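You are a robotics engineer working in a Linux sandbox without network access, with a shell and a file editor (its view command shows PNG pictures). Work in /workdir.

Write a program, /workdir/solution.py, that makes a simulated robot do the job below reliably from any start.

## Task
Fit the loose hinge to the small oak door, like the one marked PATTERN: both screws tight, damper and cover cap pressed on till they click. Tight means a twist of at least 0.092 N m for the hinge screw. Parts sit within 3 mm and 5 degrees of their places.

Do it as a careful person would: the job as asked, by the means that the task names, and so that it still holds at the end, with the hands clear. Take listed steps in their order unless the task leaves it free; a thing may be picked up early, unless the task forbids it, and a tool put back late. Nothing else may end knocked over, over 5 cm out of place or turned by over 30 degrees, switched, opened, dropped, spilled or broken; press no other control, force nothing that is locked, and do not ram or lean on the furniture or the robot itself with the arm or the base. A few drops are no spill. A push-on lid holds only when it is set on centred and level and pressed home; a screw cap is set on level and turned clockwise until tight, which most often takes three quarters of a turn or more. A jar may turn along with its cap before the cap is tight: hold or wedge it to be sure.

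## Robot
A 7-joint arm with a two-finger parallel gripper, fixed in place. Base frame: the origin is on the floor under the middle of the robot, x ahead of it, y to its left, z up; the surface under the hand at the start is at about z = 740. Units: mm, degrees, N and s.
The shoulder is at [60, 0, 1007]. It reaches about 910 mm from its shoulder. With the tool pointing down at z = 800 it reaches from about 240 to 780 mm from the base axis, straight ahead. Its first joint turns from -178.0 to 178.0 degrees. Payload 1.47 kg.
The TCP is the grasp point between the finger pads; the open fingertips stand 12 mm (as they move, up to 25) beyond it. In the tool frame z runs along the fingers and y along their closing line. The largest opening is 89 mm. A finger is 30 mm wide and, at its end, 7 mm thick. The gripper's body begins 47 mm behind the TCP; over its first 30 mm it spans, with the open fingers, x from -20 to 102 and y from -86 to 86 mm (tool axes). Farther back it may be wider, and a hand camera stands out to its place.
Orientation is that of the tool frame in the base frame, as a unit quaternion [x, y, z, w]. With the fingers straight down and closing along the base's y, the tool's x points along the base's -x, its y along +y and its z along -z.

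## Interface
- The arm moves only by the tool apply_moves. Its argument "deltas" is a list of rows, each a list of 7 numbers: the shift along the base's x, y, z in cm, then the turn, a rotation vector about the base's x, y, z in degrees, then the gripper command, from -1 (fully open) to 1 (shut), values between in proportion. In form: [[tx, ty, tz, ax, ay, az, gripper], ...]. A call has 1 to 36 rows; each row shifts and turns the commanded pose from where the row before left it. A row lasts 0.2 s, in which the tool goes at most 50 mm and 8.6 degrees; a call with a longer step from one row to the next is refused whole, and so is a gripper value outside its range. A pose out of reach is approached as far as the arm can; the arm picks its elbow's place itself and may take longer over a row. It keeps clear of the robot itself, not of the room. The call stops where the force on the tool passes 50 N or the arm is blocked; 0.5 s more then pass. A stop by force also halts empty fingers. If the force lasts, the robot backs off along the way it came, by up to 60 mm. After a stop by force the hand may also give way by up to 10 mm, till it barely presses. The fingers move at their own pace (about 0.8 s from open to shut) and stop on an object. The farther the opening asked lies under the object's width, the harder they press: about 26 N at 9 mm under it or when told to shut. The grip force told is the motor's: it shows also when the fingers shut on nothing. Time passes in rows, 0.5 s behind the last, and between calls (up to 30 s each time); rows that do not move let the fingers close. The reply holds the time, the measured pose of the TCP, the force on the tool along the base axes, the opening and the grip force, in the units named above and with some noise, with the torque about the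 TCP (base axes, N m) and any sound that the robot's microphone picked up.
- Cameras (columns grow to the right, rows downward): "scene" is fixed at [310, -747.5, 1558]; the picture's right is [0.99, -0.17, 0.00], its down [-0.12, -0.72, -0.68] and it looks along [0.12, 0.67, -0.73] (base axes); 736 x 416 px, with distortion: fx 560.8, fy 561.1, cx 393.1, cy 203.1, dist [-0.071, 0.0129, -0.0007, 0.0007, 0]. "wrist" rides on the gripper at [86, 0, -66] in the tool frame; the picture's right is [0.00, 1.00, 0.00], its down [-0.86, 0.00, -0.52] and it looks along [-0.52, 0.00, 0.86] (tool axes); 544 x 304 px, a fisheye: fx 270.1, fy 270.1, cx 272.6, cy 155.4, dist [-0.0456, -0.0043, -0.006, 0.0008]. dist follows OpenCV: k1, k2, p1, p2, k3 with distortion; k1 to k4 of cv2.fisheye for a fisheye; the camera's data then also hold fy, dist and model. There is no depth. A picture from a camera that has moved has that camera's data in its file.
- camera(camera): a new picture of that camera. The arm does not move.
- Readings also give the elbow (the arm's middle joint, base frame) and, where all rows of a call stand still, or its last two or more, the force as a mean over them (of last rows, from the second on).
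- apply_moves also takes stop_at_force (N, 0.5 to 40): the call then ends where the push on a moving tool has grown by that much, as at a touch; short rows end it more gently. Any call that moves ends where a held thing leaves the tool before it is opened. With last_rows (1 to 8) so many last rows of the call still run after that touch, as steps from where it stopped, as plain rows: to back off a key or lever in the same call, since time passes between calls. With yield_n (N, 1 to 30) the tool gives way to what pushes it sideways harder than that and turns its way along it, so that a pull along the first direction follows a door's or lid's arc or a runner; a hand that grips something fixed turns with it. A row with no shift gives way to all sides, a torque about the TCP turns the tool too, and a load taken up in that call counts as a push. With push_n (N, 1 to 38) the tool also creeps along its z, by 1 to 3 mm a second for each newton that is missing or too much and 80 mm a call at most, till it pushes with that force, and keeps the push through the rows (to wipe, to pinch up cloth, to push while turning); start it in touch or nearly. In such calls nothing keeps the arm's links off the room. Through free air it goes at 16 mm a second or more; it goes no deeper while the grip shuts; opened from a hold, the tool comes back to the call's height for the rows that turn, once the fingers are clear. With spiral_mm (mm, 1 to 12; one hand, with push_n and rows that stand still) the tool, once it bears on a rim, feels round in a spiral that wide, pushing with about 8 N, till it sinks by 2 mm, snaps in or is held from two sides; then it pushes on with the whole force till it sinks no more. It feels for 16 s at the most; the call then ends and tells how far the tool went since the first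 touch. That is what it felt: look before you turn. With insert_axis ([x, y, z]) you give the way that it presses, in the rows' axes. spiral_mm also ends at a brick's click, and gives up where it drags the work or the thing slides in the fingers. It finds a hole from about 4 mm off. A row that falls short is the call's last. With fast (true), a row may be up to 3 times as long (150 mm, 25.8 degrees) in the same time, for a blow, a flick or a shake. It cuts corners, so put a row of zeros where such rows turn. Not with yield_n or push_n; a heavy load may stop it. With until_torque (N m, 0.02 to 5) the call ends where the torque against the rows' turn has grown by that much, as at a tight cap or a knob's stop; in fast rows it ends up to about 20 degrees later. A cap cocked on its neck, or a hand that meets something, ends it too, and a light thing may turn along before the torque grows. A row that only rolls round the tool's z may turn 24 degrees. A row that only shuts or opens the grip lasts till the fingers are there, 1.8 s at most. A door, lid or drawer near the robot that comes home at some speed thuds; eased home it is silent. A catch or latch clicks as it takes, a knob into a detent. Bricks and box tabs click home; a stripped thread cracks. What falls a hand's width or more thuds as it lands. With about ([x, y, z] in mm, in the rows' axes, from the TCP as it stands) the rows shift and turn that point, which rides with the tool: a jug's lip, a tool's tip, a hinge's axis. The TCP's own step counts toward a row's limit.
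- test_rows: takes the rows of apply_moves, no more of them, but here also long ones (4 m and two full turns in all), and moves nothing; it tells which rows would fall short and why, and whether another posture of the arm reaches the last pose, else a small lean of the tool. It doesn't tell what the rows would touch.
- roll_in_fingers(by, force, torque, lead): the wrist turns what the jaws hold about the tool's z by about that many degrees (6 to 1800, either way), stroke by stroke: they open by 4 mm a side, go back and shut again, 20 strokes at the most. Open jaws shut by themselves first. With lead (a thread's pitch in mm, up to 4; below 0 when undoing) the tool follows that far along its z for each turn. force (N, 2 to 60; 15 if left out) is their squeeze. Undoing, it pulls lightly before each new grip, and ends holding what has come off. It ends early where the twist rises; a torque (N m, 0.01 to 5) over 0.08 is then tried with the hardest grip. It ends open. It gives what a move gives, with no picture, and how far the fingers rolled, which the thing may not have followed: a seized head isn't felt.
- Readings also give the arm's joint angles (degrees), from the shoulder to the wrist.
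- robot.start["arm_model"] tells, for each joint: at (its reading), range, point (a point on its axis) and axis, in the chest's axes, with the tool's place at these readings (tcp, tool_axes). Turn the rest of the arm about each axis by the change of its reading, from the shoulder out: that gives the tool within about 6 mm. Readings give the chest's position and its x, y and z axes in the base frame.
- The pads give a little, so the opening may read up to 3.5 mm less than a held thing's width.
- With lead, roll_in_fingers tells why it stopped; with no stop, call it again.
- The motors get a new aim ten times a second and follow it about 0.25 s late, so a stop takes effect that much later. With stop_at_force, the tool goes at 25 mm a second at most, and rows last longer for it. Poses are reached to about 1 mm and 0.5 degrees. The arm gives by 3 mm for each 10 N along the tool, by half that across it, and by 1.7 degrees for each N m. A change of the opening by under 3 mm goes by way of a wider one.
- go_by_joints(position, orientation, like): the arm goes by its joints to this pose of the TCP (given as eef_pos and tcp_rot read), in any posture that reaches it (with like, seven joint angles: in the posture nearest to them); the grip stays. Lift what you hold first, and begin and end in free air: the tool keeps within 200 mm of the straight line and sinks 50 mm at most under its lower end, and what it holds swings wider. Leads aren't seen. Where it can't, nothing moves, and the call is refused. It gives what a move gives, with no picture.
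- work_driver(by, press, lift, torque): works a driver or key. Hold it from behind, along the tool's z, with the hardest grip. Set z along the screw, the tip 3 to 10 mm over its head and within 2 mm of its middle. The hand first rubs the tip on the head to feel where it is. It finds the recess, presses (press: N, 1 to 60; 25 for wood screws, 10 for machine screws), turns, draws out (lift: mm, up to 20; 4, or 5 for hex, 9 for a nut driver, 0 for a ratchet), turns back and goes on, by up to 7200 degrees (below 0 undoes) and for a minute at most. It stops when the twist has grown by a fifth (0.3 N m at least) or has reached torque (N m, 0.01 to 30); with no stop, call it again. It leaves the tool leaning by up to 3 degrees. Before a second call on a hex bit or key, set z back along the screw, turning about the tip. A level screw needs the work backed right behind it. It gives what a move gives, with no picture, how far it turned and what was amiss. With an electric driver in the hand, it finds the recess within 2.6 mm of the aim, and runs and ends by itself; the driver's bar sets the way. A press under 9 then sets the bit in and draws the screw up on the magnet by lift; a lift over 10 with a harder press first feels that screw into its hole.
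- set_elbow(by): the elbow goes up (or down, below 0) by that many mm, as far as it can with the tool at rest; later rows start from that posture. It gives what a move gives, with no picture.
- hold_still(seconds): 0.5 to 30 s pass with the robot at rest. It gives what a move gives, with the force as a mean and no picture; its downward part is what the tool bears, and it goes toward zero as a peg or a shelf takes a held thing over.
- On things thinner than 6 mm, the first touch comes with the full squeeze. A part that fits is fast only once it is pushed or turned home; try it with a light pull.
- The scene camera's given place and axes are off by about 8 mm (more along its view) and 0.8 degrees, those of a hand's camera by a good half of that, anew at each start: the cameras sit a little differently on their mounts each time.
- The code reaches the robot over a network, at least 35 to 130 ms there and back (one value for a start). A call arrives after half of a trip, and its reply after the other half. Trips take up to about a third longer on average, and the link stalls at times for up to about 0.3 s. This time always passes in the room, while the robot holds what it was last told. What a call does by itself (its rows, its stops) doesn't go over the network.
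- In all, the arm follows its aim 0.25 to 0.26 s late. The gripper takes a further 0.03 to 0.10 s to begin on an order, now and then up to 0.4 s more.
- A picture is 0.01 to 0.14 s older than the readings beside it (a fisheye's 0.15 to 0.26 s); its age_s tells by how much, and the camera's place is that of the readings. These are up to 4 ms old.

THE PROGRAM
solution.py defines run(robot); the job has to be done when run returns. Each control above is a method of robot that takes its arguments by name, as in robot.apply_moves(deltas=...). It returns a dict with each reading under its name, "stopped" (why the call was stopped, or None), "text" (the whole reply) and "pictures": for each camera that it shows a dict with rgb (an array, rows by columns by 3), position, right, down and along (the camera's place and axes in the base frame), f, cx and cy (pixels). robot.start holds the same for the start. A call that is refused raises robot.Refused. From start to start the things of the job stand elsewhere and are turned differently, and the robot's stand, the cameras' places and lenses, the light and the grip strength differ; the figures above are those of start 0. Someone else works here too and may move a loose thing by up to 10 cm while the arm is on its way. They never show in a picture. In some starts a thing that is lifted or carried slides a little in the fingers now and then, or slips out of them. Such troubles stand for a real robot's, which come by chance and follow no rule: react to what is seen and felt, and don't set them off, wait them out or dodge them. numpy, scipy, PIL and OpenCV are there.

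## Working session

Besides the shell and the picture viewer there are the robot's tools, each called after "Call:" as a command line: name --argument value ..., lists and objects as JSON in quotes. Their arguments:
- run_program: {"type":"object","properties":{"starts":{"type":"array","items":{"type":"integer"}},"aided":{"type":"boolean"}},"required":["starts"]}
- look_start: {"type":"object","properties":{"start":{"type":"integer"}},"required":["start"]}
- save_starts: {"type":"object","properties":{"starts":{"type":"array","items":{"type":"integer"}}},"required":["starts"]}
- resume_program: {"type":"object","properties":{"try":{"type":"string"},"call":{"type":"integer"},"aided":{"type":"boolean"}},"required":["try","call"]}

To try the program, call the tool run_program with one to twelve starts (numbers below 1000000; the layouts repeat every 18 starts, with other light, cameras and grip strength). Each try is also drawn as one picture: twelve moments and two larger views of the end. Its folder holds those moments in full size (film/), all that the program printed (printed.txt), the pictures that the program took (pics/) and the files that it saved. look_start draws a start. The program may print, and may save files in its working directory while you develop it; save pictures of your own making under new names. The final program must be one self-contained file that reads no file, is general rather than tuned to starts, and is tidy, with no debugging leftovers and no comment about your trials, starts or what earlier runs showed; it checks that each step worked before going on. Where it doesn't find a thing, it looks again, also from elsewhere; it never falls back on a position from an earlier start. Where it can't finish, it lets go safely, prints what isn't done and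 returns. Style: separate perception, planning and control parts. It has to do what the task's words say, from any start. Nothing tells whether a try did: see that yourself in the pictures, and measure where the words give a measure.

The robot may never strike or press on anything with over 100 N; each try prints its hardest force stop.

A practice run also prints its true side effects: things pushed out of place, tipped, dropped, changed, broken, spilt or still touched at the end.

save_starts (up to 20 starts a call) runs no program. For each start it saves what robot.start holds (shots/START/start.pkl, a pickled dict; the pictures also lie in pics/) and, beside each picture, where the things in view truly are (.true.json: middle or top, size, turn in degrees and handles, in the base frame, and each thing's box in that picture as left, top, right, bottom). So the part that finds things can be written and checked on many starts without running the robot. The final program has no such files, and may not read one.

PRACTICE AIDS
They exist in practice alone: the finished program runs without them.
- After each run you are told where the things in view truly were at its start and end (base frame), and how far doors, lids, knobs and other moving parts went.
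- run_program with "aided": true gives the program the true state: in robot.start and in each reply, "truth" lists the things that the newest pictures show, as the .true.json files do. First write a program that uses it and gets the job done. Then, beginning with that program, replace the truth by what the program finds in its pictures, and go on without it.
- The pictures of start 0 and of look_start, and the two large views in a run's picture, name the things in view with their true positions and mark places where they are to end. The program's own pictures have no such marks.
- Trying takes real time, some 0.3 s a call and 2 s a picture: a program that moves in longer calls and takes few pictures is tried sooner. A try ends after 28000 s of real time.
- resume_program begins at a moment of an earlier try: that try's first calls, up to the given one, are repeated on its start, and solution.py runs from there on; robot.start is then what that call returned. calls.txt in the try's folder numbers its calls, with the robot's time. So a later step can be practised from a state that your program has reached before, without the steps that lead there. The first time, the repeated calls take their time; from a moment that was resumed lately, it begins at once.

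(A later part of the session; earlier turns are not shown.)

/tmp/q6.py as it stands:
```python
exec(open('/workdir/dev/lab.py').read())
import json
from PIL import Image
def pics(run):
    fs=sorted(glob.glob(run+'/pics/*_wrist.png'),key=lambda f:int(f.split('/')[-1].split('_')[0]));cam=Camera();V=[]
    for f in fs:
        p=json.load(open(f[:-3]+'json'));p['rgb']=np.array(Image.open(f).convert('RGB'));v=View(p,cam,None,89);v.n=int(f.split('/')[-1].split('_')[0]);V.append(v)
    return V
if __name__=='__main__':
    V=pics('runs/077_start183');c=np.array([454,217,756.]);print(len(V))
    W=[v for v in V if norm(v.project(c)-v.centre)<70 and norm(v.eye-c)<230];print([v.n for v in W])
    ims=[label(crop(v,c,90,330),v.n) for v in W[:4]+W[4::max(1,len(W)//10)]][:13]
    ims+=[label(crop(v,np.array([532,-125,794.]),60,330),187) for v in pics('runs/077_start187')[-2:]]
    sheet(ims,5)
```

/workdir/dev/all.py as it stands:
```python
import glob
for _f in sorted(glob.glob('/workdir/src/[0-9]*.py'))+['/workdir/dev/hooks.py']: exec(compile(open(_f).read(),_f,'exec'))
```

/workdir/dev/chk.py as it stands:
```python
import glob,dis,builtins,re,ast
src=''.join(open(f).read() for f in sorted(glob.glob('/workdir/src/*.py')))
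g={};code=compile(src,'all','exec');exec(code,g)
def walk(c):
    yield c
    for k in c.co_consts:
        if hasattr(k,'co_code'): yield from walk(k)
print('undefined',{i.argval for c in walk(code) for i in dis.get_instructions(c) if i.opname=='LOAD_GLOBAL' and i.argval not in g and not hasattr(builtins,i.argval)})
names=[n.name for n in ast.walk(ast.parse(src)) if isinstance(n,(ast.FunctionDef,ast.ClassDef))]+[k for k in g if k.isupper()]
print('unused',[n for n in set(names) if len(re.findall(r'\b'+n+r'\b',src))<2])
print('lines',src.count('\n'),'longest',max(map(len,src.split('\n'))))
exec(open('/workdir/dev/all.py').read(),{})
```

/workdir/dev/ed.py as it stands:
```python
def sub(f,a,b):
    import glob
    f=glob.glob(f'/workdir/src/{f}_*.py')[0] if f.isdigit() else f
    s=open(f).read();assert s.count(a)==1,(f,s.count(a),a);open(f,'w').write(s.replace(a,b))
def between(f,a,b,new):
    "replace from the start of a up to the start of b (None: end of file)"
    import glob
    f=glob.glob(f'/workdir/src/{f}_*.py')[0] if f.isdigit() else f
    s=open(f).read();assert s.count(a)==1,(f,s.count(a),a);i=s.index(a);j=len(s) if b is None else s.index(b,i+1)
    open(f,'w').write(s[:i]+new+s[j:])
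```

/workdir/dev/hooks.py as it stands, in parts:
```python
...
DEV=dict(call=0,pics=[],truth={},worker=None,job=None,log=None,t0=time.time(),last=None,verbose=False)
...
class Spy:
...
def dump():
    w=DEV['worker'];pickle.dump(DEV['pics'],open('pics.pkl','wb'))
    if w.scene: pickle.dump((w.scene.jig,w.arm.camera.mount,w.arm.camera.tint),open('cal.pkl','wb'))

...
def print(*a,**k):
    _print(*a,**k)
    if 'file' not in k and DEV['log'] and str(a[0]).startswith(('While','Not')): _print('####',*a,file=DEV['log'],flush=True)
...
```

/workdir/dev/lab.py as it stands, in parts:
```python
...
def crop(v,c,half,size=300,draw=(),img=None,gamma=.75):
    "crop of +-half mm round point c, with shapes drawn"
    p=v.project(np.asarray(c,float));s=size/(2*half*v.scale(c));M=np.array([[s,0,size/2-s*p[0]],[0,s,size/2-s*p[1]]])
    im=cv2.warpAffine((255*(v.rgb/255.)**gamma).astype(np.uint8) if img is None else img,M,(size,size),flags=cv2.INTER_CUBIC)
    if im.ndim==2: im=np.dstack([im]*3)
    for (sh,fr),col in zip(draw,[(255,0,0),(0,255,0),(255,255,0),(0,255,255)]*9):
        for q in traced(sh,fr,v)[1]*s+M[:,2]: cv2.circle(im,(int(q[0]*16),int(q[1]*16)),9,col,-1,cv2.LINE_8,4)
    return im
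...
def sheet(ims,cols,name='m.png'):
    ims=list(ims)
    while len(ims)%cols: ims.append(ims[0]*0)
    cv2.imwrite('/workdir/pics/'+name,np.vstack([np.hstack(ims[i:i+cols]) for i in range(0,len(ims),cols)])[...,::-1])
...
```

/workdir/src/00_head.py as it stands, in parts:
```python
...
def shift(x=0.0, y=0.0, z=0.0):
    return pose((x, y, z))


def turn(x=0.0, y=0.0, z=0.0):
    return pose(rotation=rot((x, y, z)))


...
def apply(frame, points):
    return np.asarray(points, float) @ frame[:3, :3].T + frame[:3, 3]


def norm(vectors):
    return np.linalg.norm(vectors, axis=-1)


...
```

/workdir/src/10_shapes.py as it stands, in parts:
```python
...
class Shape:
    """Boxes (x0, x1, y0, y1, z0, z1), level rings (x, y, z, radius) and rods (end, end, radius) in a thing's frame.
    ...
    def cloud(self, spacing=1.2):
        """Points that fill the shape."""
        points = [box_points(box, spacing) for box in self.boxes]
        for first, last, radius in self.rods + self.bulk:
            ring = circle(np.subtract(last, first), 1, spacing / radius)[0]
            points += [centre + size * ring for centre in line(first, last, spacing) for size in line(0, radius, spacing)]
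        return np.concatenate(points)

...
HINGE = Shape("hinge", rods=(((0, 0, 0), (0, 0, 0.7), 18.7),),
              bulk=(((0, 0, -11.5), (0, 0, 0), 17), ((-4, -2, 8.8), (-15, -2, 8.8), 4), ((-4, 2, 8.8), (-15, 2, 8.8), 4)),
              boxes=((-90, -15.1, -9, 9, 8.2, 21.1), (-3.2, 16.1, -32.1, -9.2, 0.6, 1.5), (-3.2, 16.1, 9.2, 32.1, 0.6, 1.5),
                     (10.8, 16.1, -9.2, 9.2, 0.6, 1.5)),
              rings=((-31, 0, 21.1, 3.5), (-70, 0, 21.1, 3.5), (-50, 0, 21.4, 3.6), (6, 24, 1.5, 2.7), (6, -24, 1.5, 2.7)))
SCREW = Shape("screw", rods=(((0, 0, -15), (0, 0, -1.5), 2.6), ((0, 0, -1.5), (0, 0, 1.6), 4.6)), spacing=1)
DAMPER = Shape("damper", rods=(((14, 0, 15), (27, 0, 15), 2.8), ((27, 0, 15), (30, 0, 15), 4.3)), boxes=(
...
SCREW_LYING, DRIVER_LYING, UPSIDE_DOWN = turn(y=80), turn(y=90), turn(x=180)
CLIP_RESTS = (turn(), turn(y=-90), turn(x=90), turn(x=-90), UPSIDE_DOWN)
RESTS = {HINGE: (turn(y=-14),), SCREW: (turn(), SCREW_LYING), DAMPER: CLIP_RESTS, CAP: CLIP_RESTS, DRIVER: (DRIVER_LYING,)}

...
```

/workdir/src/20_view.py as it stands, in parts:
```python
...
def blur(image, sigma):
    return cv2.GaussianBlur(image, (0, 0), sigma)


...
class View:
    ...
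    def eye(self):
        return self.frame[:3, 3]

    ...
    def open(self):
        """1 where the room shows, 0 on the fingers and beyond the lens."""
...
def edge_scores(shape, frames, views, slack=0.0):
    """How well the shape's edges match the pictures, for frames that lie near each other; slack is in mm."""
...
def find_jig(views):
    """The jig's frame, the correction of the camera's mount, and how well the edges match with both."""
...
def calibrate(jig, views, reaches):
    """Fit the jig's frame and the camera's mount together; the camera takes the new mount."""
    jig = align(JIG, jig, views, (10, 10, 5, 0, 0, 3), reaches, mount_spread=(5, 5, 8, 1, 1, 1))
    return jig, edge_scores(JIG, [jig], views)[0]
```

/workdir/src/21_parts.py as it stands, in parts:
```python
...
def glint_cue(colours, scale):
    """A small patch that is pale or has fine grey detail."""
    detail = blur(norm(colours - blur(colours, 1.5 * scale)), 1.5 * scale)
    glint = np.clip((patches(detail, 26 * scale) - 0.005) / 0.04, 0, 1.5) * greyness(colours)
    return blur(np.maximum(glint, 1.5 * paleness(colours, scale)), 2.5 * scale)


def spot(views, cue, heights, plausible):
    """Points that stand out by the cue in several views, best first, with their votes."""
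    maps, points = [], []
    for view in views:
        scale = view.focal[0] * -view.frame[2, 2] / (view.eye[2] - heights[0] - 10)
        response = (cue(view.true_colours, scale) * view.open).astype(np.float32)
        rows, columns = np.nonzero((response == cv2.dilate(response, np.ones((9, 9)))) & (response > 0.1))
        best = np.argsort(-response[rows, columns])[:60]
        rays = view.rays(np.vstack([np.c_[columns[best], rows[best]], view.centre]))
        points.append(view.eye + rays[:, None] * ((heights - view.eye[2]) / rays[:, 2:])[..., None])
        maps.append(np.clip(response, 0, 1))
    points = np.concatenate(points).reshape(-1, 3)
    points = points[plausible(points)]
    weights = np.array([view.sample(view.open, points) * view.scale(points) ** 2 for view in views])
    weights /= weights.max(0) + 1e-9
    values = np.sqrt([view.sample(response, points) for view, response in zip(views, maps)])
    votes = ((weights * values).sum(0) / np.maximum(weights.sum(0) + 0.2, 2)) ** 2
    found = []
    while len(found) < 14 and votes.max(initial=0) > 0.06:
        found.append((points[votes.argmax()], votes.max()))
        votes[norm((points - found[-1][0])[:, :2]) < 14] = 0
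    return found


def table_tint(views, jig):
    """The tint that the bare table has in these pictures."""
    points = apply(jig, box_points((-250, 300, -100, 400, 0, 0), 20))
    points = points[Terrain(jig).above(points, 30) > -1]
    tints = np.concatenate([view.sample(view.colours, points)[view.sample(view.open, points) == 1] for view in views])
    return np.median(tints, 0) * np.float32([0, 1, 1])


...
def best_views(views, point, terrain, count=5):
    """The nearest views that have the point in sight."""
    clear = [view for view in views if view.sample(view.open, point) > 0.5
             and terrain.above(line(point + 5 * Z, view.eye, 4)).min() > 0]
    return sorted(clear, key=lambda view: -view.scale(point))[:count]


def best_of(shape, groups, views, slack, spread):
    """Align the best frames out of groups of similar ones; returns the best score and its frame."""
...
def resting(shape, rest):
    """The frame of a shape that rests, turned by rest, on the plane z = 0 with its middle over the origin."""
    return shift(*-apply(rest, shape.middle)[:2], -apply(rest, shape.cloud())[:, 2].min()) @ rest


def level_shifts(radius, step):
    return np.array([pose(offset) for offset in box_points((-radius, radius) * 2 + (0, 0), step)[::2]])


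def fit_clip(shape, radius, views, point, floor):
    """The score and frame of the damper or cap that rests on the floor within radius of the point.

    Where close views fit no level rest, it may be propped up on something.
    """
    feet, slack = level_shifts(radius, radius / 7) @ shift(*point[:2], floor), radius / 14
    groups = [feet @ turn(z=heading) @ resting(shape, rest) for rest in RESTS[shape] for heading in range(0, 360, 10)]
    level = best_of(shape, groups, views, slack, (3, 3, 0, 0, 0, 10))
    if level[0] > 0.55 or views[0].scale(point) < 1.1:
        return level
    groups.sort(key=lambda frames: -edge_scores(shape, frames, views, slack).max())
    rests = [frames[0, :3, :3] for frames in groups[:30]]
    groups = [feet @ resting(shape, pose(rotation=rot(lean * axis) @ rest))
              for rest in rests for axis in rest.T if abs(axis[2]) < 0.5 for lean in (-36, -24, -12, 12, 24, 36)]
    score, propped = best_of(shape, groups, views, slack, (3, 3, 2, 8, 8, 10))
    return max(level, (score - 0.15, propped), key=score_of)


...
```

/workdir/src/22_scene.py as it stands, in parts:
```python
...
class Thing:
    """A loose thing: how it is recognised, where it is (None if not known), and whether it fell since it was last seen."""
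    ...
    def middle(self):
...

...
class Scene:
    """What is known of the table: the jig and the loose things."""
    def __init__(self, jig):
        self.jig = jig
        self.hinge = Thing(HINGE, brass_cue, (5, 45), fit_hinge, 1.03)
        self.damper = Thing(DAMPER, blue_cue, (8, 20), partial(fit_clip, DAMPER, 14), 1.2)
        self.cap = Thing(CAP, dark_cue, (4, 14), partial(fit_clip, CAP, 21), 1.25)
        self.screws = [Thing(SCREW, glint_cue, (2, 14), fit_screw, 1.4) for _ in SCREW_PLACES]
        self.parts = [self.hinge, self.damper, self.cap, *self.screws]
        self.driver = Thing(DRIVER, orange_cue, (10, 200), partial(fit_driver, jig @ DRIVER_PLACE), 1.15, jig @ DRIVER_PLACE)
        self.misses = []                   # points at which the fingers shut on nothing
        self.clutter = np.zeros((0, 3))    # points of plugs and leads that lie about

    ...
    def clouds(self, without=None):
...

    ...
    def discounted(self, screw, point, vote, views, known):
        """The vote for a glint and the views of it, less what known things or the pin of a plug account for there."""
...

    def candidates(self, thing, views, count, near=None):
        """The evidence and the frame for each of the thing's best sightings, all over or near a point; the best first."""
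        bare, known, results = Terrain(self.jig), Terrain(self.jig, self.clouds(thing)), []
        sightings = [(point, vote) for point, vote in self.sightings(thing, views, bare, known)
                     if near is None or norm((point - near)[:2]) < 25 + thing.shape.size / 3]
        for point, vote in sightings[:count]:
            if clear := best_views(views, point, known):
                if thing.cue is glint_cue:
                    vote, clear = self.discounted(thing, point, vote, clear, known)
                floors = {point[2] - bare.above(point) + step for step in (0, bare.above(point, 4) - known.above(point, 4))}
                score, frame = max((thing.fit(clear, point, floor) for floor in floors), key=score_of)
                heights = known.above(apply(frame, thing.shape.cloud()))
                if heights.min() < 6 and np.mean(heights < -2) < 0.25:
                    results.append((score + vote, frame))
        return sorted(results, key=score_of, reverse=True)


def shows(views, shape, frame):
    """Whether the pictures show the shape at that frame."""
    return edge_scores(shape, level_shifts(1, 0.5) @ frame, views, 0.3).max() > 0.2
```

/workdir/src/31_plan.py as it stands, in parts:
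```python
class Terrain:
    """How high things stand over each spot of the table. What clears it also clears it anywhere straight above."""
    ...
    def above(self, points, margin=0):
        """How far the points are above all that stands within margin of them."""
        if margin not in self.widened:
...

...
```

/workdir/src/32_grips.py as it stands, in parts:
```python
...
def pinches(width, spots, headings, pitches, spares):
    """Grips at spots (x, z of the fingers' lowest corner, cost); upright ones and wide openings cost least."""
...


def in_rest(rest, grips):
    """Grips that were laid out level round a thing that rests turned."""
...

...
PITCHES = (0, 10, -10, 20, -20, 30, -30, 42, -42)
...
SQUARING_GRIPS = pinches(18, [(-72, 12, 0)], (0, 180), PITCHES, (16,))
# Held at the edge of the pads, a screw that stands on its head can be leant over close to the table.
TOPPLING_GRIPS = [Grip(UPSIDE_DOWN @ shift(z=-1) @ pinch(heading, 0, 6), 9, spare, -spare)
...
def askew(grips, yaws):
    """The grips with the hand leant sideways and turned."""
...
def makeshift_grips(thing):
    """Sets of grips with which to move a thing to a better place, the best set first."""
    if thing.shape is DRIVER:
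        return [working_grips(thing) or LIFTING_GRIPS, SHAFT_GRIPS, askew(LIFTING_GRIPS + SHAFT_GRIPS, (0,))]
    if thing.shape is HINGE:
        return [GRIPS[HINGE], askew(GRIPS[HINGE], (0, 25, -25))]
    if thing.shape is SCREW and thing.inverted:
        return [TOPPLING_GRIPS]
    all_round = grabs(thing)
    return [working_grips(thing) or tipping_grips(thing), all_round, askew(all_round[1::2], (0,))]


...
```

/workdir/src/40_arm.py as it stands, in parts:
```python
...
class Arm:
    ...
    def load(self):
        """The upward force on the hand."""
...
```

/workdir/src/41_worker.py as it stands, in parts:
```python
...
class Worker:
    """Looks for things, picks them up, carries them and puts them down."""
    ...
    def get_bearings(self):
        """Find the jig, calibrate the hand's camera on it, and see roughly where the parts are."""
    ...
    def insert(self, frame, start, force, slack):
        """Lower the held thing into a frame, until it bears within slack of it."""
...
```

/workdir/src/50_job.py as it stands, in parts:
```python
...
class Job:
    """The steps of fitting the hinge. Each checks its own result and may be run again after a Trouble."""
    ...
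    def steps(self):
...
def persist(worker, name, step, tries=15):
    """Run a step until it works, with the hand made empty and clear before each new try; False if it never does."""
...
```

View /workdir/pics/m.png

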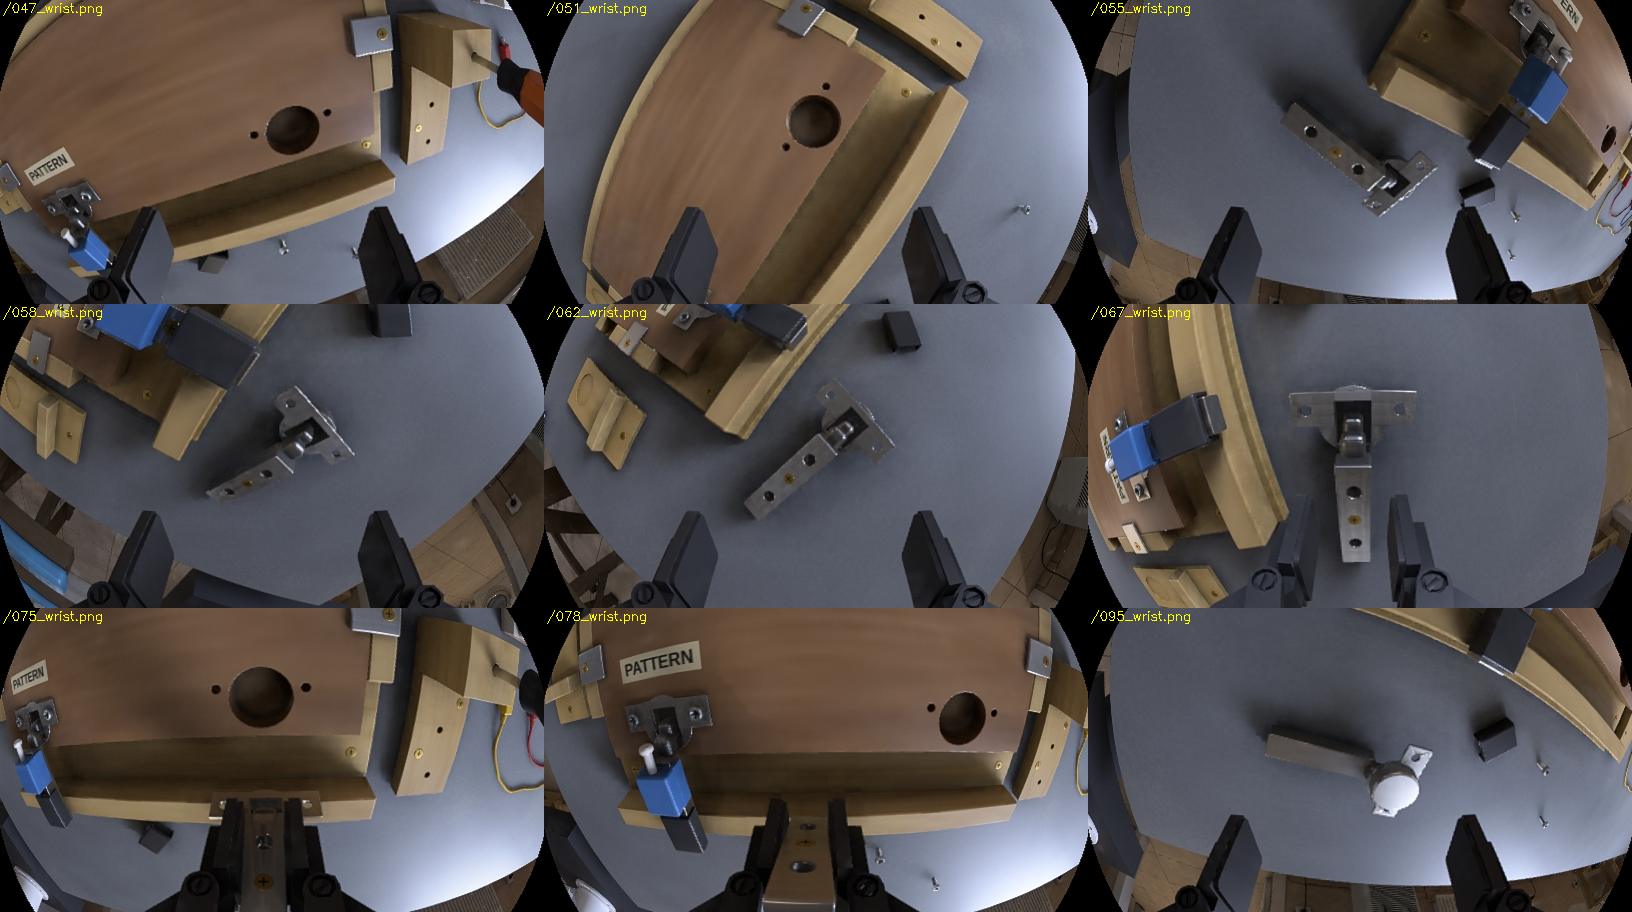

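```bash
cd /workdir; cp -r src src_old10; sed -n 1,86p src/10_shapes.py; grep -n "def carriage" -A26 src/33_planner.py;  grep -n "def proving" -A12 src/33_planner.py; grep -n "def grips" -A18 src/33_planner.py
```

```text
# ======================================================================================================================
# Shapes of the things
# ======================================================================================================================

@dataclass(frozen=True, eq=False)
class Shape:
    """Boxes (x0, x1, y0, y1, z0, z1), level rings (x, y, z, radius) and rods (end, end, radius) in a thing's frame.

    The bulk is made of further rods, which take up room but give no reliable edges; the hull, if there is one, is a
    part with facets.
    """
    name: str
    boxes: tuple = ()
    rings: tuple = ()
    rods: tuple = ()
    bulk: tuple = ()
    hull: ConvexHull = None
    spacing: float = 2.0

    @cache
    def cloud(self, spacing=1.2):
        """Points that fill the shape."""
        points = [box_points(box, spacing) for box in self.boxes]
        for first, last, radius in self.rods + self.bulk:
            ring = circle(np.subtract(last, first), 1, spacing / radius)[0]
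            points += [centre + size * ring for centre in line(first, last, spacing) for size in line(0, radius, spacing)]
        return np.concatenate(points)

    @cached_property
    def middle(self):
        points = self.cloud(20)
        return (points.min(0) + points.max(0)) / 2

    @cached_property
    def size(self):
        return np.ptp(self.cloud(20), axis=0).max()

    def hides(self, points, eye):
        """Which of the points lie behind the shape, seen from the eye."""
        boxes, sight = np.reshape(self.boxes, (-1, 1, 3, 2)), unit(eye - points)
        crossings = (boxes - points[..., None]) / (sight[..., None] + 1e-9)
        hidden = (crossings.max(3).min(2) > np.maximum(crossings.min(3).max(2), 0.3)).any(0)
        for first, last, radius in self.rods + self.bulk:
            length, axis = norm(np.subtract(last, first)), unit(np.subtract(last, first))
            height, climb = (points - first) @ axis, sight @ axis + 1e-9
            offset, drift = points - first - height[:, None] * axis, sight - climb[:, None] * axis
            near, far = np.sort([-height / climb, (length - height) / climb], 0)
            closest = np.clip(-(offset * drift).sum(1) / (norm(drift) ** 2 + 1e-9), np.maximum(near, 0.3), far)
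            hidden |= (far > 0.3) & (norm(offset + closest[:, None] * drift) < radius - 0.2)
        return hidden

    @cached_property
    def creases(self):
        """Points and directions of the rings and of those box edges that don't lie flat in another box's face."""
        boxes, parts = np.reshape(self.boxes, (-1, 3, 2)), []
        for box in boxes:
            for first, last in itertools.combinations(np.array(list(itertools.product(*box)), float), 2):
                if np.count_nonzero(first - last) == 1:
                    points, directions = stroke(first, last, self.spacing)
                    round_about = points[:, None, None] + box_points((-0.01, 0.01) * 3, 1)[:, None]
                    filled = ((round_about > boxes[..., 0]) & (round_about < boxes[..., 1])).all(3).any(2).sum(1)
                    parts.append((points[filled % 4 > 0], directions[filled % 4 > 0]))
        for *centre, radius in self.rings:
            ring, directions = circle(Z, radius, 2)
            parts.append((ring + centre, directions))
        return parts

    def outline(self, eye):
        """Points on the edges that show from the eye, and the edges' directions there."""
        parts = list(self.creases)
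        for *ends, radius in self.rods:
            first, last = np.array(ends, float)
            side = radius * unit(np.cross(last - first, eye - first))
            for end, other, offset in ((first, last, side), (last, first, -side)):
                ring, directions = circle(end - other, radius, self.spacing)
                shown = ((eye - end) @ (end - other) > 0) | (ring @ (eye - end) > 0)
                parts += [(end + ring[shown], directions[shown]), stroke(end + offset, other + offset, self.spacing)]
        points, directions = map(np.concatenate, zip(*parts))
        shown = ~self.hides(points, eye)
        parts = [(points[shown], directions[shown])] + ([] if self.hull is None else facet_edges(self.hull, eye))
        return map(np.concatenate, zip(*parts))


def line(first, last, spacing):
    return np.linspace(first, last, int(np.linalg.norm(np.subtract(last, first)) / spacing) + 2)

85:    def carriage(self, angles, start, end, points):
86-        """Tool poses that lead low over the ground from start to end; none if out of reach or if the wrist might flip."""
87-        first, last = self.kinematics.solve([start], angles)[0][0], self.kinematics.solve([end])[0][0]
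88-        way = detour(self.terrain.jig, start[:3, 3], end[:3, 3])
89-        for corners in (way, way[[0, -1]]):
90-            ways = np.r_[0, np.cumsum(norm(np.diff(corners, axis=0)))]
91-            postures = np.linspace(first, last, int(max(ways[-1] / 16, np.abs(last - first).max() / 6)) + 2)
92-            tools, steps = self.kinematics.forward(postures)[0], np.arange(len(postures))
93-            tools[:, :3, 3] = np.transpose([np.interp(steps / steps[-1] * ways[-1], ways, axis) for axis in corners.T])
94-            tools[0], tools[-1] = start, end
95-            lowest = tools[:, 2, 3] + 8 - self.terrain.clearance(tools, points, 12)
96-            lowest[[0, -1]] = np.maximum(lowest, tools[:, 2, 3])[[0, -1]]
97-            tools[:, 2, 3] = (lowest - 12 * np.maximum(np.abs(steps - steps[:, None]) - 1, 0)).max(1)
98-            if first[5] * last[5] > 0 and self.reaches(tools, postures).all():
99-                return list(tools)
100-        return []
101-
102-    def grips(self, thing, grips):
103-        """Those of the grips that can be taken on the thing where it is, best first."""
104-        if not grips:
105-            return
106-        tools = thing.frame @ np.array([grip.hold for grip in grips])
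107-        sweeps = (apply(tool, np.vstack([hand_points(grip.width), hand_points(grip.width + grip.spare)]))
108-                  for tool, grip in zip(tools, grips))
109-        tight = np.array([[self.terrain.above(sweep, margin).min() <= 0 for margin in (1.5, 4.5, 12)] for sweep in sweeps])
110-        cost = (tight @ [0, 12, 4] + [grip.cost for grip in grips] + angle_between(tools[:, :3, 2], -Z) / 5
111-                + np.abs(wrap(heading_of(tools) - self.kinematics.azimuth(thing.middle))) / 30)
161:    def proving(self, shape, frame, hold):
162-        """A frame, turned like the given one, in which the held thing just touches bare ground; and that ground's height."""
163-        spots, cloud = self.level_spots(frame[:3, 3], 32), shape.cloud(8) @ frame[:3, :3].T
164-        for spot in sorted(spots, key=lambda spot: -round(spot[2])):
165-            proving = pose(spot - cloud[:, 2].min() * Z, frame[:3, :3])
166-            if (self.terrain.above(cloud + proving[:3, 3], 12).min() > -1
167-                    and self.free([shift(z=height) @ proving @ hold for height in (3, HOVER)], 40).all()):
168-                return proving, spot[2]
169-        raise Trouble("there is no bare ground within reach")
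170-
171-    def parking_spots(self, thing):
172-        spots = self.level_spots(thing.middle, min(thing.shape.size / 2 + 25, 80))
173-        return spots[apply(self.terrain.to_jig, spots)[:, 2] < 1][:60:6]
102:    def grips(self, thing, grips):
103-        """Those of the grips that can be taken on the thing where it is, best first."""
104-        if not grips:
105-            return
106-        tools = thing.frame @ np.array([grip.hold for grip in grips])
107-        sweeps = (apply(tool, np.vstack([hand_points(grip.width), hand_points(grip.width + grip.spare)]))
108-                  for tool, grip in zip(tools, grips))
109-        tight = np.array([[self.terrain.above(sweep, margin).min() <= 0 for margin in (1.5, 4.5, 12)] for sweep in sweeps])
110-        cost = (tight @ [0, 12, 4] + [grip.cost for grip in grips] + angle_between(tools[:, :3, 2], -Z) / 5
111-                + np.abs(wrap(heading_of(tools) - self.kinematics.azimuth(thing.middle))) / 30)
112-        order = [index for index in np.argsort(cost) if not tight[index, 0]]
113-        for at in range(0, len(order), 60):
114-            batch = order[at:at + 60]
115-            hovers = [backed_off(tools[index], grips[index].hover) for index in batch]
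116-            yield from (grips[index] for index in np.compress(self.reaches(tools[batch]) & self.reaches(hovers), batch))
117-
118-    def dragging(self, thing, failed_ways):
119-        """Two tool poses between which the shut fingertips, set on top of the thing, draw it into the open; or None.
120-
```

```bash
cd /workdir && python3 - <<'EOF'
import sys;sys.path.insert(0,'dev')
from ed import *
sub('10','SCREW = Shape("screw"','HINGE_FROM_BELOW = replace(HINGE, rods=(((0, 0, -11), (0, 0, 0), 17),), rings=HINGE.rings[3:])\nSCREW = Shape("screw"')
sub('10','''RESTS = {HINGE: (turn(y=-14),), SCREW''','''HINGE_RESTS = (turn(y=-14), turn(y=58))   # from the second, on the edge of its cup, it sinks back into the first
RESTS = {HINGE: HINGE_RESTS, SCREW''')
sub('21','''def spot(views''','''def steel_cue(colours, scale):
    """Glints close together, as round the hinge's cup."""
    return 1.5 * blur(glint_cue(colours, scale), 11 * scale)


def spot(views''')
sub('21','''def fit_clip(''','''def fit_overturned(views, point, floor):
    """The score and frame of the hinge that lies on its back, flat or leant on its flange, with its cup near the point."""
    feet = level_shifts(24, 4) @ shift(*point[:2], floor)
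    rests = [shift(x=HINGE.middle[0]) @ resting(HINGE, turn(x=roll)) for roll in (140, 180, 220)]
    groups = [feet @ turn(z=heading) @ rest for rest in rests for heading in range(0, 360, 8)]
    return best_of(HINGE_FROM_BELOW, groups, views, 2, (3, 3, 3, 10, 10, 5))


def fit_clip(''')
sub('22','''        self.damper = Thing(''','''        self.overturned = Thing(HINGE, steel_cue, (16, 32), fit_overturned, self.hinge.sure)   # the hinge's other look
        self.damper = Thing(''')
between('22','    def candidates(self','def shows(','''    def candidates(self, thing, views, count, near=None, look=None):
        """The evidence and the frame for each of the thing's best sightings, all over or near a point; the best first."""
        bare, known, look, results = Terrain(self.jig), Terrain(self.jig, self.clouds(thing)), look or thing, []
        sightings = [(point, vote) for point, vote in self.sightings(look, views, bare, known)
                     if near is None or norm((point - near)[:2]) < 25 + thing.shape.size / 3]
        for point, vote in sightings[:count]:
            if clear := best_views(views, point, known):
                if look.cue is glint_cue:
                    vote, clear = self.discounted(thing, point, vote, clear, known)
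                floors = {point[2] - bare.above(point) + step for step in (0, bare.above(point, 4) - known.above(point, 4))}
                score, frame = max((look.fit(clear, point, floor) for floor in floors), key=score_of)
                heights = known.above(apply(frame, thing.shape.cloud()))
                if heights.min() < 6 and np.mean(heights < -2) < 0.25:
                    results.append((score + vote, frame))
        if look is self.hinge and max(map(score_of, results), default=0) < thing.sure:
            results += self.candidates(thing, views, min(count, 5), near, self.overturned)
        return sorted(results, key=score_of, reverse=True)


''')
EOF
tail -12 src/22_scene.py
cat > /tmp/q8.py <<'EOF'
exec(open('/tmp/q6.py').read().split('if __name__')[0])
V=pics('runs/077_start183');c=np.array([454,217,756.]);cam=V[0].camera
jig,sc=find_jig(V[1:5] if V[0].n==0 else V[:4]);W=[v for v in V if 0<v.n<=51];cam.tint=table_tint(W,jig);jig=calibrate(jig,W,(3,2,1.5,1,1))[0];print(sc,[v.n for v in V[:60]])
s=Scene(jig)
for t in s.parts: t.frame=next((f for _,f in s.candidates(t,W[:11],3)),None)
def test(Vs,n,near=None):
    t0=time.time();r=s.candidates(s.hinge,Vs,n,near)
    print([v.n for v in Vs],'%.1fs'%(time.time()-t0),[('%.2f'%a,'%.2f'%edge_scores(HINGE_FROM_BELOW if f[2,2]<0 else HINGE,[f],Vs)[0],round(norm(apply(f,HINGE.middle)-c)),round(f[2,2],2)) for a,f in r[:4]],flush=True);return r
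k=[v.n for v in V].index(95)
r=test(V[k:k+3],3,c)
if r: print([edge_scores(HINGE, level_shifts(1, 0.5) @ r[0][1], [v], 0.3).max() for v in V[k:k+3]]);sheet([crop(v,c,80,450,[(HINGE_FROM_BELOW,r[0][1])]) for v in V[k:k+3]],3)
test(V[k+3:k+7],10)
far=[i for i in range(k+7,len(V)-10) if all(v.eye[2]>740+240 for v in V[i:i+10]) and V[i-1].eye[2]<740+240]
for i in far[:5]: test(V[i:i+10],10)
for i in (k+7,k+10,far[0]+10,far[0]+13,far[0]+16): 
    v=V[i+1];test(V[i:i+3],3,v.eye+185*v.frame[:3,2])
EOF
time python3 /tmp/q8.py 2>&1 | sed 's/np.float64//g'
```

```text
                if heights.min() < 6 and np.mean(heights < -2) < 0.25:
                    results.append((score + vote, frame))
        if look is self.hinge and max(map(score_of, results), default=0) < thing.sure:
            results += self.candidates(thing, views, min(count, 5), near, self.overturned)
        return sorted(results, key=score_of, reverse=True)


def shows(views, shape, frame):
    """Whether the pictures show the shape at that frame."""
    return edge_scores(shape, level_shifts(1, 0.5) @ frame, views, 0.3).max() > 0.2


1.0798474073909718 [0, 4, 8, 12, 15, 19, 22, 26, 29, 33, 36, 40, 43, 47, 51, 55, 58, 62, 67, 75, 78, 95, 99, 102, 106, 109, 112, 116, 120, 125, 131, 134, 137, 141, 144, 148, 151, 154, 158, 161, 164, 167, 171, 174, 179, 182, 185, 189, 192, 195, 199, 202, 205, 208, 211, 215, 218, 222, 225, 228]
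[95, 99, 102] 6.9s [('1.20', '0.91', 2, (-1.0)), ('1.15', '0.93', 2, (-1.0)), ('1.08', '0.93', 2, (-1.0))]
[(0.8047833260808952), (0.8835432483232237), (0.8817468214212905)]
[106, 109, 112, 116] 4.2s [('1.52', '0.70', 461, (0.79)), ('0.69', '0.19', 293, (0.9)), ('0.59', '0.29', 252, (0.67)), ('0.55', '0.32', 407, (0.75))]
[144, 148, 151, 154, 158, 161, 164, 167, 171, 174] 39.4s [('1.09', '0.79', 2, (-1.0)), ('0.60', '0.39', 185, (-0.81))]
[189, 192, 195, 199, 202, 205, 208, 211, 215, 218] 36.6s [('1.14', '0.84', 2, (-1.0)), ('1.04', '0.84', 2, (-1.0)), ('0.57', '0.22', 467, (0.71)), ('0.44', '0.10', 479, (0.82))]
[313, 316, 319, 322, 325, 328, 331, 335, 338, 341] 36.8s [('1.04', '0.76', 3, (-1.0)), ('0.62', '0.33', 195, (-0.8)), ('0.56', '0.27', 350, (0.8)), ('0.55', '0.30', 192, (-0.84))]
[367, 370, 373, 376, 379, 382, 385, 389, 392, 395] 33.4s [('1.10', '0.80', 2, (-1.0)), ('1.01', '0.80', 2, (-1.0)), ('0.63', '0.25', 260, (0.97)), ('0.54', '0.29', 393, (0.86))]
[466, 470, 474, 478, 482, 485, 488, 491, 494, 497] 31.6s [('1.17', '0.76', 2, (-1.0)), ('0.65', '0.18', 482, (0.86)), ('0.38', '0.15', 196, (0.95)), ('0.33', '0.08', 387, (0.74))]
[120, 125, 131] 2.0s [('0.64', '0.20', 397, (0.73))]
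[134, 137, 141] 2.0s [('0.36', '0.13', 455, (0.9))]
[179, 182, 185] 2.0s [('0.54', '0.15', 372, (0.92)), ('0.34', '0.15', 366, (0.74))]
[189, 192, 195] 0.1s []
[199, 202, 205] 1.6s [('0.38', '0.32', 150, (-0.9))]
real	3m46.681s
user	3m46.879s
sys	0m0.589s
```

View /workdir/pics/m.png

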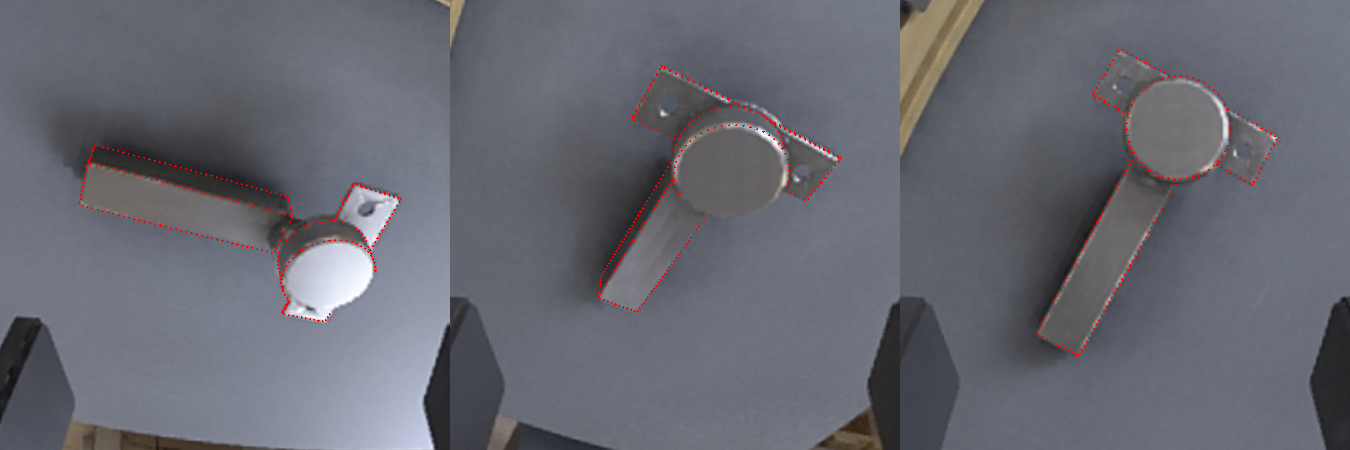

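```bash
cd /workdir && python3 - <<'EOF'
import sys;sys.path.insert(0,'dev')
from ed import *
sub('10','replace(HINGE, rods=(((0, 0, -11), (0, 0, 0), 17),), rings=HINGE.rings[3:])','replace(HINGE, rods=HINGE.bulk[:1], rings=())')
sub('10','''HINGE_RESTS = (turn(y=-14), turn(y=58))   # from the second, on the edge of its cup, it sinks back into the first''','''HINGE_RESTS = (turn(y=-14), turn(y=58), UPSIDE_DOWN)   # from the second, on its cup's edge, it sinks back into the first''')
sub('21','return 1.5 * blur(glint_cue','return 2 * blur(glint_cue')
sub('32','''# Held at the edge of the pads''','''# Taken from the end of its arm with the hand nearly level, an overturned hinge can be swung over onto its cup.
BACK_SPOTS = [(x, z, abs(x + 65) / 2 + 2 * z) for x in (-45, -55, -65, -75) for z in (-19, -16, -13)]
RIGHTING_GRIPS = in_rest(UPSIDE_DOWN, pinches(18, BACK_SPOTS, (0,), (60,), (16, 8)))
BACK_GRIPS = in_rest(UPSIDE_DOWN, pinches(18, BACK_SPOTS, (0, 180), PITCHES, (16, 8)))
# Held at the edge of the pads''')
sub('32','''    if thing.shape is HINGE:
''','''    if thing.shape is HINGE and thing.inverted:
        return [RIGHTING_GRIPS, askew(BACK_GRIPS, (0,))]
    if thing.shape is HINGE:
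''')
EOF
python3 dev/chk.py; sed -n 100,135p runs/077_start183/calls.txt | tr '\n' ';'
cat > solution.py <<'EOF'
exec(open('/workdir/dev/all.py').read())
def run(robot):
    DEV['limit']=450;DEV['t0']=time.time();DEV['verbose']=1
    spy=Spy(robot);spy.start['arm_model']=pickle.load(open('/workdir/shots/0/start.pkl','rb'))['arm_model']
    try:
        w=Worker(spy);w.get_bearings();j=Job(w)
        persist(w,*j.steps()[0],3)
    except Exception: traceback.print_exc(file=__import__('sys').stdout,limit=-3)
    dump()
EOF
```

```text
undefined set()
unused []
lines 2018 longest 130
100 151.9 s camera;101 152.9 s apply_moves;102 156.4 s go_by_joints;103 157.5 s apply_moves;104 158.3 s apply_moves;105 158.3 s camera;106 159.5 s apply_moves;107 161.3 s go_by_joints;108 162.4 s apply_moves;109 163.2 s apply_moves;110 163.3 s camera;111 166.2 s go_by_joints;112 166.9 s apply_moves;113 167.0 s camera;114 168.8 s go_by_joints;115 169.6 s apply_moves;116 169.7 s camera;117 172.1 s go_by_joints;118 172.8 s apply_moves;119 172.9 s camera;120 178.2 s go_by_joints;121 178.9 s apply_moves;122 179.0 s camera;123 182.6 s go_by_joints;124 183.3 s apply_moves;125 183.4 s camera;126 185.9 s go_by_joints;127 186.7 s apply_moves;128 186.8 s camera;129 189.0 s go_by_joints;130 190.6 s apply_moves;131 190.6 s camera;132 192.7 s go_by_joints;133 193.5 s apply_moves;134 193.5 s camera;135 195.4 s go_by_joints;
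```

Call:
resume_program --try "077_start183" --call 93 --aided true

```text
start 183: the program ran to its end; ended at 192 s after 43 calls; force stops 0; side effects: none; picture: runs/078_start183/film.png
truly, at the start (base frame, mm): loose cup hinge middle [435.0, 267.0, 751.0], turned -104.0 degrees; hinge screw middle [642.0, 261.0, 748.0], turned -17.0 degrees; hinge screw middle [723.0, 194.0, 748.0], turned -67.0 degrees; clip-on damper middle [266.0, 617.0, 750.0], turned -149.0 degrees; hinge cover cap middle [566.0, 266.0, 746.0], turned 137.0 degrees
truly, at the end (base frame, mm): loose cup hinge middle [454.0, 217.0, 756.0], turned 89.0 degrees; hinge screw middle [642.0, 261.0, 748.0], turned -17.0 degrees; hinge screw middle [723.0, 194.0, 748.0], turned -67.0 degrees; clip-on damper middle [266.0, 617.0, 750.0], turned -149.0 degrees; hinge cover cap middle [566.0, 266.0, 746.0], turned 137.0 degrees; orange cross screwdriver middle [805.0, 439.0, 833.0], turned 90.0 degrees; yellow plug middle [891.0, 412.0, 746.0], turned -86.0 degrees; red plug middle [950.0, 413.0, 746.0], turned -45.0 degrees
Traceback (most recent call last):
  File "/workdir/dev/hooks.py", line 45, in new
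    r=old(*a,**k);fn(r,*a,**k);return r
  File "/workdir/src/22_scene.py", line 104, in candidates
    results += self.candidates(thing, views, min(count, 5), near, self.overturned)
               ~~~~~~~~~~~~~~~^^^^^^^^^^^^^^^^^^^^^^^^^^^^^^^^^^^^^^^^^^^^^^^^^^^^
  File "/workdir/dev/hooks.py", line 45, in new
    r=old(*a,**k);fn(r,*a,**k);return r
                  ~~^^^^^^^^^^
TypeError: <lambda>() takes from 5 to 6 positional arguments but 7 were given
```

```bash
cd /workdir && grep -n "'candidates'" dev/hooks.py | cut -c1-200; sed -i "/'candidates'/s/near=None/near=None,look=None/" dev/hooks.py; grep -n "'candidates'" dev/hooks.py | cut -c1-120
```

```text
48:after(Scene,'candidates',lambda r,s,t,v,n,p=None:say('examine',t.shape.name,'at',apply(inverse(s.jig),p).round(),*(('%.2f'%r[0][0],inj(r[0][1])[3:],'mid',mid(t.shape,r[0][1])) if r else ('none',)),
48:after(Scene,'candidates',lambda r,s,t,v,n,p=None:say('examine',t.shape.name,'at',apply(inverse(s.jig),p).round(),*(('
```

```bash
cd /workdir && sed -i "/'candidates'/s/p=None:/p=None,look=None:/" dev/hooks.py
```

```text
(no output)
```

Call:
resume_program --try "077_start183" --call 93 --aided true

```text
start 183: the program ran to its end; ended at 450 s after 183 calls; force stops 0; side effects: none; picture: runs/079_start183/film.png
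truly, at the start (base frame, mm): loose cup hinge middle [435.0, 267.0, 751.0], turned -104.0 degrees; hinge screw middle [642.0, 261.0, 748.0], turned -17.0 degrees; hinge screw middle [723.0, 194.0, 748.0], turned -67.0 degrees; clip-on damper middle [266.0, 617.0, 750.0], turned -149.0 degrees; hinge cover cap middle [566.0, 266.0, 746.0], turned 137.0 degrees
truly, at the end (base frame, mm): loose cup hinge middle [675.0, 368.0, 776.0], turned 0.0 degrees; hinge screw middle [642.0, 261.0, 748.0], turned -17.0 degrees; hinge screw middle [723.0, 194.0, 748.0], turned -67.0 degrees; clip-on damper middle [266.0, 617.0, 750.0], turned -149.0 degrees; hinge cover cap middle [566.0, 266.0, 746.0], turned 137.0 degrees; orange cross screwdriver middle [805.0, 439.0, 833.0], turned 90.0 degrees; yellow plug middle [891.0, 412.0, 746.0], turned -86.0 degrees; red plug middle [950.0, 413.0, 746.0], turned -45.0 degrees; red link lead middle [1062.0, 355.0, 743.0]
d [-187.6  220.    17.3] true [-187.2  220.8   15.9] yaw -1 tilt 180
[53] grip hinge None
[53] grip hinge (array([-74.2,   0. ,  -9.5,   0. ,  60. , 180. ]), 18, 16, 28)
[59] shows hinge True 0.94 mid [-187.6  220.    17.3] true [-187.2  220.8   15.9] yaw -1 tilt 180
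[65] lower hinge -3.2 [ 2.48 -0.08] 
[80] examine hinge at [-188.  211.   50.] 1.21 [  57.2    1.9 -179.8] mid [-222.6  157.5   17.5] true [-222.2  157.9   10.9] yaw -33 tilt 14
[80] examine hinge at [-188.  211.   50.] 1.21 [  57.2    1.9 -179.8] mid [-222.6  157.5   17.5] true [-222.2  157.9   10.9] yaw -33 tilt 14
[80] grip hinge None
[80] grip hinge (array([-74.2,   0. ,  -6.5,   0. ,  60. , 180. ]), 18, 16, 22)
[85] shows hinge True 0.63 mid [-222.6  157.5   17.5] true [-222.2  157.9   10.9] yaw -33 tilt 14
While trying to seat the hinge: it slipped out of the fingers.
[105] examine hinge at [-237.  163.    5.] 1.40 [  50.3    0.7 -179.5] mid [-271.3  122.    16.4] true [-271.3  121.9   15.9] yaw 140 tilt 180
[105] examine hinge at [-237.  163.    5.] 1.40 [  50.3    0.7 -179.5] mid [-271.3  122.    16.4] true [-271.3  121.9   15.9] yaw 140 tilt 180
[105] grip hinge None
[105] grip hinge (array([-74.2,   0. ,  -6.5,   0. ,  60. , 180. ]), 18, 16, 22)
[111] shows hinge True 0.95 mid [-271.3  122.    16.4] true [-271.3  121.9   15.9] yaw 140 tilt 180
[118] lower hinge 8.6 [-7.55 -1.15] 
[132] examine hinge at [-260.  115.   62.] 1.17 [  38.9    2.1 -179.5] mid [-317.2   68.6   17.7] true [-317.3   68.9   10.9] yaw -51 tilt 14
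[132] examine hinge at [-260.  115.   62.] 1.17 [  38.9    2.1 -179.5] mid [-317.2   68.6   17.7] true [-317.3   68.9   10.9] yaw -51 tilt 14
[132] grip hinge None
[132] grip hinge (array([-54.2,   0. ,  -6.5,   0. ,  60. , 180. ]), 18, 16, 32)
[137] shows hinge True 0.66 mid [-317.2   68.6   17.7] true [-317.3   68.9   10.9] yaw -51 tilt 14
[143] lower hinge 2.5 [0.13 0.23] 
[157] examine hinge at [-285.   68.   19.] 1.95 [ 12.3 -14.4   0.5] mid [-283.9   68.6   11. ] true [-284.3   67.9   10.9] yaw -77 tilt 14
[157] grip hinge (array([-42.,   0.,  31.,   0.,   0.,  -0.]), 18, 16, 0)
[161] shows hinge True 1.16 mid [-283.9   68.6   11. ] true [-284.3   67.9   10.9] yaw -77 tilt 14
[167] shows hinge True 0.66 mid [-35.5  -0.7  58.9] true [-36.3  -0.2  55.9] yaw -90 tilt 4
[169] lower hinge 2.3 [ 0.45 -0.38] 
[171] lower hinge 2.0 [ 0.49 -0.45] 
[183] examine hinge at [-35.  -1.  38.] 1.93 [ 0.1 -0.5  0.3] mid [-35.7  -0.6  36.3] true [-36.3  -0.2  35.9] yaw -90 tilt 0
```

```bash
cd /workdir && python3 - <<'EOF'
import sys;sys.path.insert(0,'dev')
from ed import *
sub('21','return 2 * blur(glint_cue','return 1.3 * blur(glint_cue')
sub('22','''    def candidates(self, thing, views, count, near=None, look=None):
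        """The evidence and the frame for each of the thing's best sightings, all over or near a point; the best first."""
        bare, known, look, results = Terrain(self.jig), Terrain(self.jig, self.clouds(thing)), look or thing, []
''','''    def fits(self, thing, look, views, count, near):
        """The evidence and the frame for each of the best sightings of one look of the thing; the best first."""
        bare, known, results = Terrain(self.jig), Terrain(self.jig, self.clouds(thing)), []
''')
sub('22','''        if look is self.hinge and max(map(score_of, results), default=0) < thing.sure:
            results += self.candidates(thing, views, min(count, 5), near, self.overturned)
        return sorted(results, key=score_of, reverse=True)
''','''        return sorted(results, key=score_of, reverse=True)

    def candidates(self, thing, views, count, near=None):
        """The evidence and the frames for where the thing may be, all over or near a point; the best first."""
        results = self.fits(thing, thing, views, count, near)
        if thing is self.hinge and all(score < thing.sure for score, _ in results):
            for score, frame in self.fits(thing, self.overturned, views, min(count, 5), near)[:1]:
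                upright = self.fits(thing, thing, views, 2, apply(frame, HINGE.middle))   # which has a similar outline
                results += [found for found in upright if found[0] > thing.sure] or [(score, frame)]
        return sorted(results, key=score_of, reverse=True)
''')
EOF
python3 dev/chk.py; cat > /tmp/q9.py <<'EOF'
exec(open('/workdir/dev/lab.py').read())
import re
run='runs/079_start183';V,jig=load(run);s=Scene(jig);seen=set()
for l in open(run+'/log.txt'):
    if m:=re.match(r'#### \[(\d+)\] examine hinge at \[(.*?)\]',l):
        if m[1] in seen: continue
        seen.add(m[1]);W=[v for v in V if v.p['call']<=int(m[1])][-3:];near=apply(jig,np.array(m[2].split(),float))
        print(m[1],l.split('tilt')[-1].strip(),[('%.2f'%a,'%.2f'%f[2,2]) for a,f in s.candidates(s.hinge,W,3,near)[:2]],'overturned alone',['%.2f'%a for a,f in s.fits(s.hinge,s.overturned,W,1,near)],flush=True)
EOF
time python3 /tmp/q9.py
```

```text
undefined set()
unused []
lines 2025 longest 130
53 180 [('1.13', '-1.00')] overturned alone ['1.13']
80 14 [('1.75', '0.97')] overturned alone ['1.00']
105 180 [('1.25', '-1.00')] overturned alone ['1.25']
132 14 [('1.98', '0.97')] overturned alone ['0.98']
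157 14 [('1.95', '0.97'), ('0.53', '0.99')] overturned alone ['1.06']
183 0 [('1.93', '1.00'), ('0.54', '0.80')] overturned alone ['0.75']
real	0m41.838s
user	0m43.462s
sys	0m0.107s
```

Call:
resume_program --try "077_start183" --call 93 --aided true

```text
start 183: the program ran to its end; ended at 405 s after 149 calls; force stops 0; side effects: none; picture: runs/080_start183/film.png
truly, at the start (base frame, mm): loose cup hinge middle [435.0, 267.0, 751.0], turned -104.0 degrees; hinge screw middle [642.0, 261.0, 748.0], turned -17.0 degrees; hinge screw middle [723.0, 194.0, 748.0], turned -67.0 degrees; clip-on damper middle [266.0, 617.0, 750.0], turned -149.0 degrees; hinge cover cap middle [566.0, 266.0, 746.0], turned 137.0 degrees
truly, at the end (base frame, mm): loose cup hinge middle [675.0, 368.0, 776.0], turned 0.0 degrees; hinge screw middle [642.0, 261.0, 748.0], turned -17.0 degrees; hinge screw middle [723.0, 194.0, 748.0], turned -67.0 degrees; clip-on damper middle [266.0, 617.0, 750.0], turned -149.0 degrees; hinge cover cap middle [566.0, 266.0, 746.0], turned 137.0 degrees; orange cross screwdriver middle [805.0, 439.0, 833.0], turned 90.0 degrees; yellow plug middle [891.0, 412.0, 746.0], turned -86.0 degrees; red plug middle [950.0, 413.0, 746.0], turned -45.0 degrees; red link lead middle [1062.0, 355.0, 743.0]
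[44] == seat the hinge clock 223.0 real 121
[53] examine hinge at [-188.  221.   18.] 1.23 [ -91.3    0.6 -179.8] mid [-187.8  220.1   16.5] true [-187.3  220.8   16.1] yaw -1 tilt 180
[53] grip hinge None
[53] grip hinge (array([-74.2,   0. ,  -6.5,   0. ,  60. , 180. ]), 18, 16, 22)
[59] shows hinge True 1.01 mid [-187.8  220.1   16.5] true [-187.3  220.8   16.1] yaw -1 tilt 180
While trying to seat the hinge: it slipped out of the fingers.
[77] examine hinge at [-224.  214.    5.] 0.62 [  35.3   -0.2 -177.9] mid [-243.5  258.    17.2] true [-270.3  238.9   16.1] yaw -55 tilt 180
[89] cands hinge 1.10 [-271.  239.   17.] 0.89 [ -58. -149.   14.] 0.89 [ -47. -159.    8.] 0.89 [ 10. 294.   5.]
[98] examine hinge at [-271.  239.   17.] 1.18 [-144.9    0.3  178.5] mid [-271.2  238.8   16.6] true [-270.3  238.9   16.1] yaw -55 tilt 180
[98] grip hinge None
[98] grip hinge (array([-74.2,   0. ,  -6.5,   0. ,  60. , 180. ]), 18, 16, 22)
[104] shows hinge True 0.86 mid [-271.2  238.8   16.6] true [-270.3  238.9   16.1] yaw -55 tilt 180
[111] lower hinge -0.2 [-0.43  1.09] 
[125] examine hinge at [-262.  187.   53.] 1.76 [ 77.7 -14.1   0.2] mid [-276.4  123.3   10.3] true [-276.3  122.9   11.1] yaw -12 tilt 14
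[125] grip hinge (array([-42.,   0.,  31., 180.,   0.,   0.]), 18, 16, 0)
[129] shows hinge True 0.81 mid [-276.4  123.3   10.3] true [-276.3  122.9   11.1] yaw -12 tilt 14
[135] shows hinge True 0.96 mid [-36.8   0.2  60.4] true [-37.3  -0.2  61.1] yaw -90 tilt 1
[137] lower hinge -0.6 [-0.24 -0.09] 
[149] examine hinge at [-36.  -0.  36.] 1.94 [-0.2 -0.2  0.1] mid [-35.8   0.1  36.4] true [-36.3  -0.2  36.1] yaw -90 tilt 0
```

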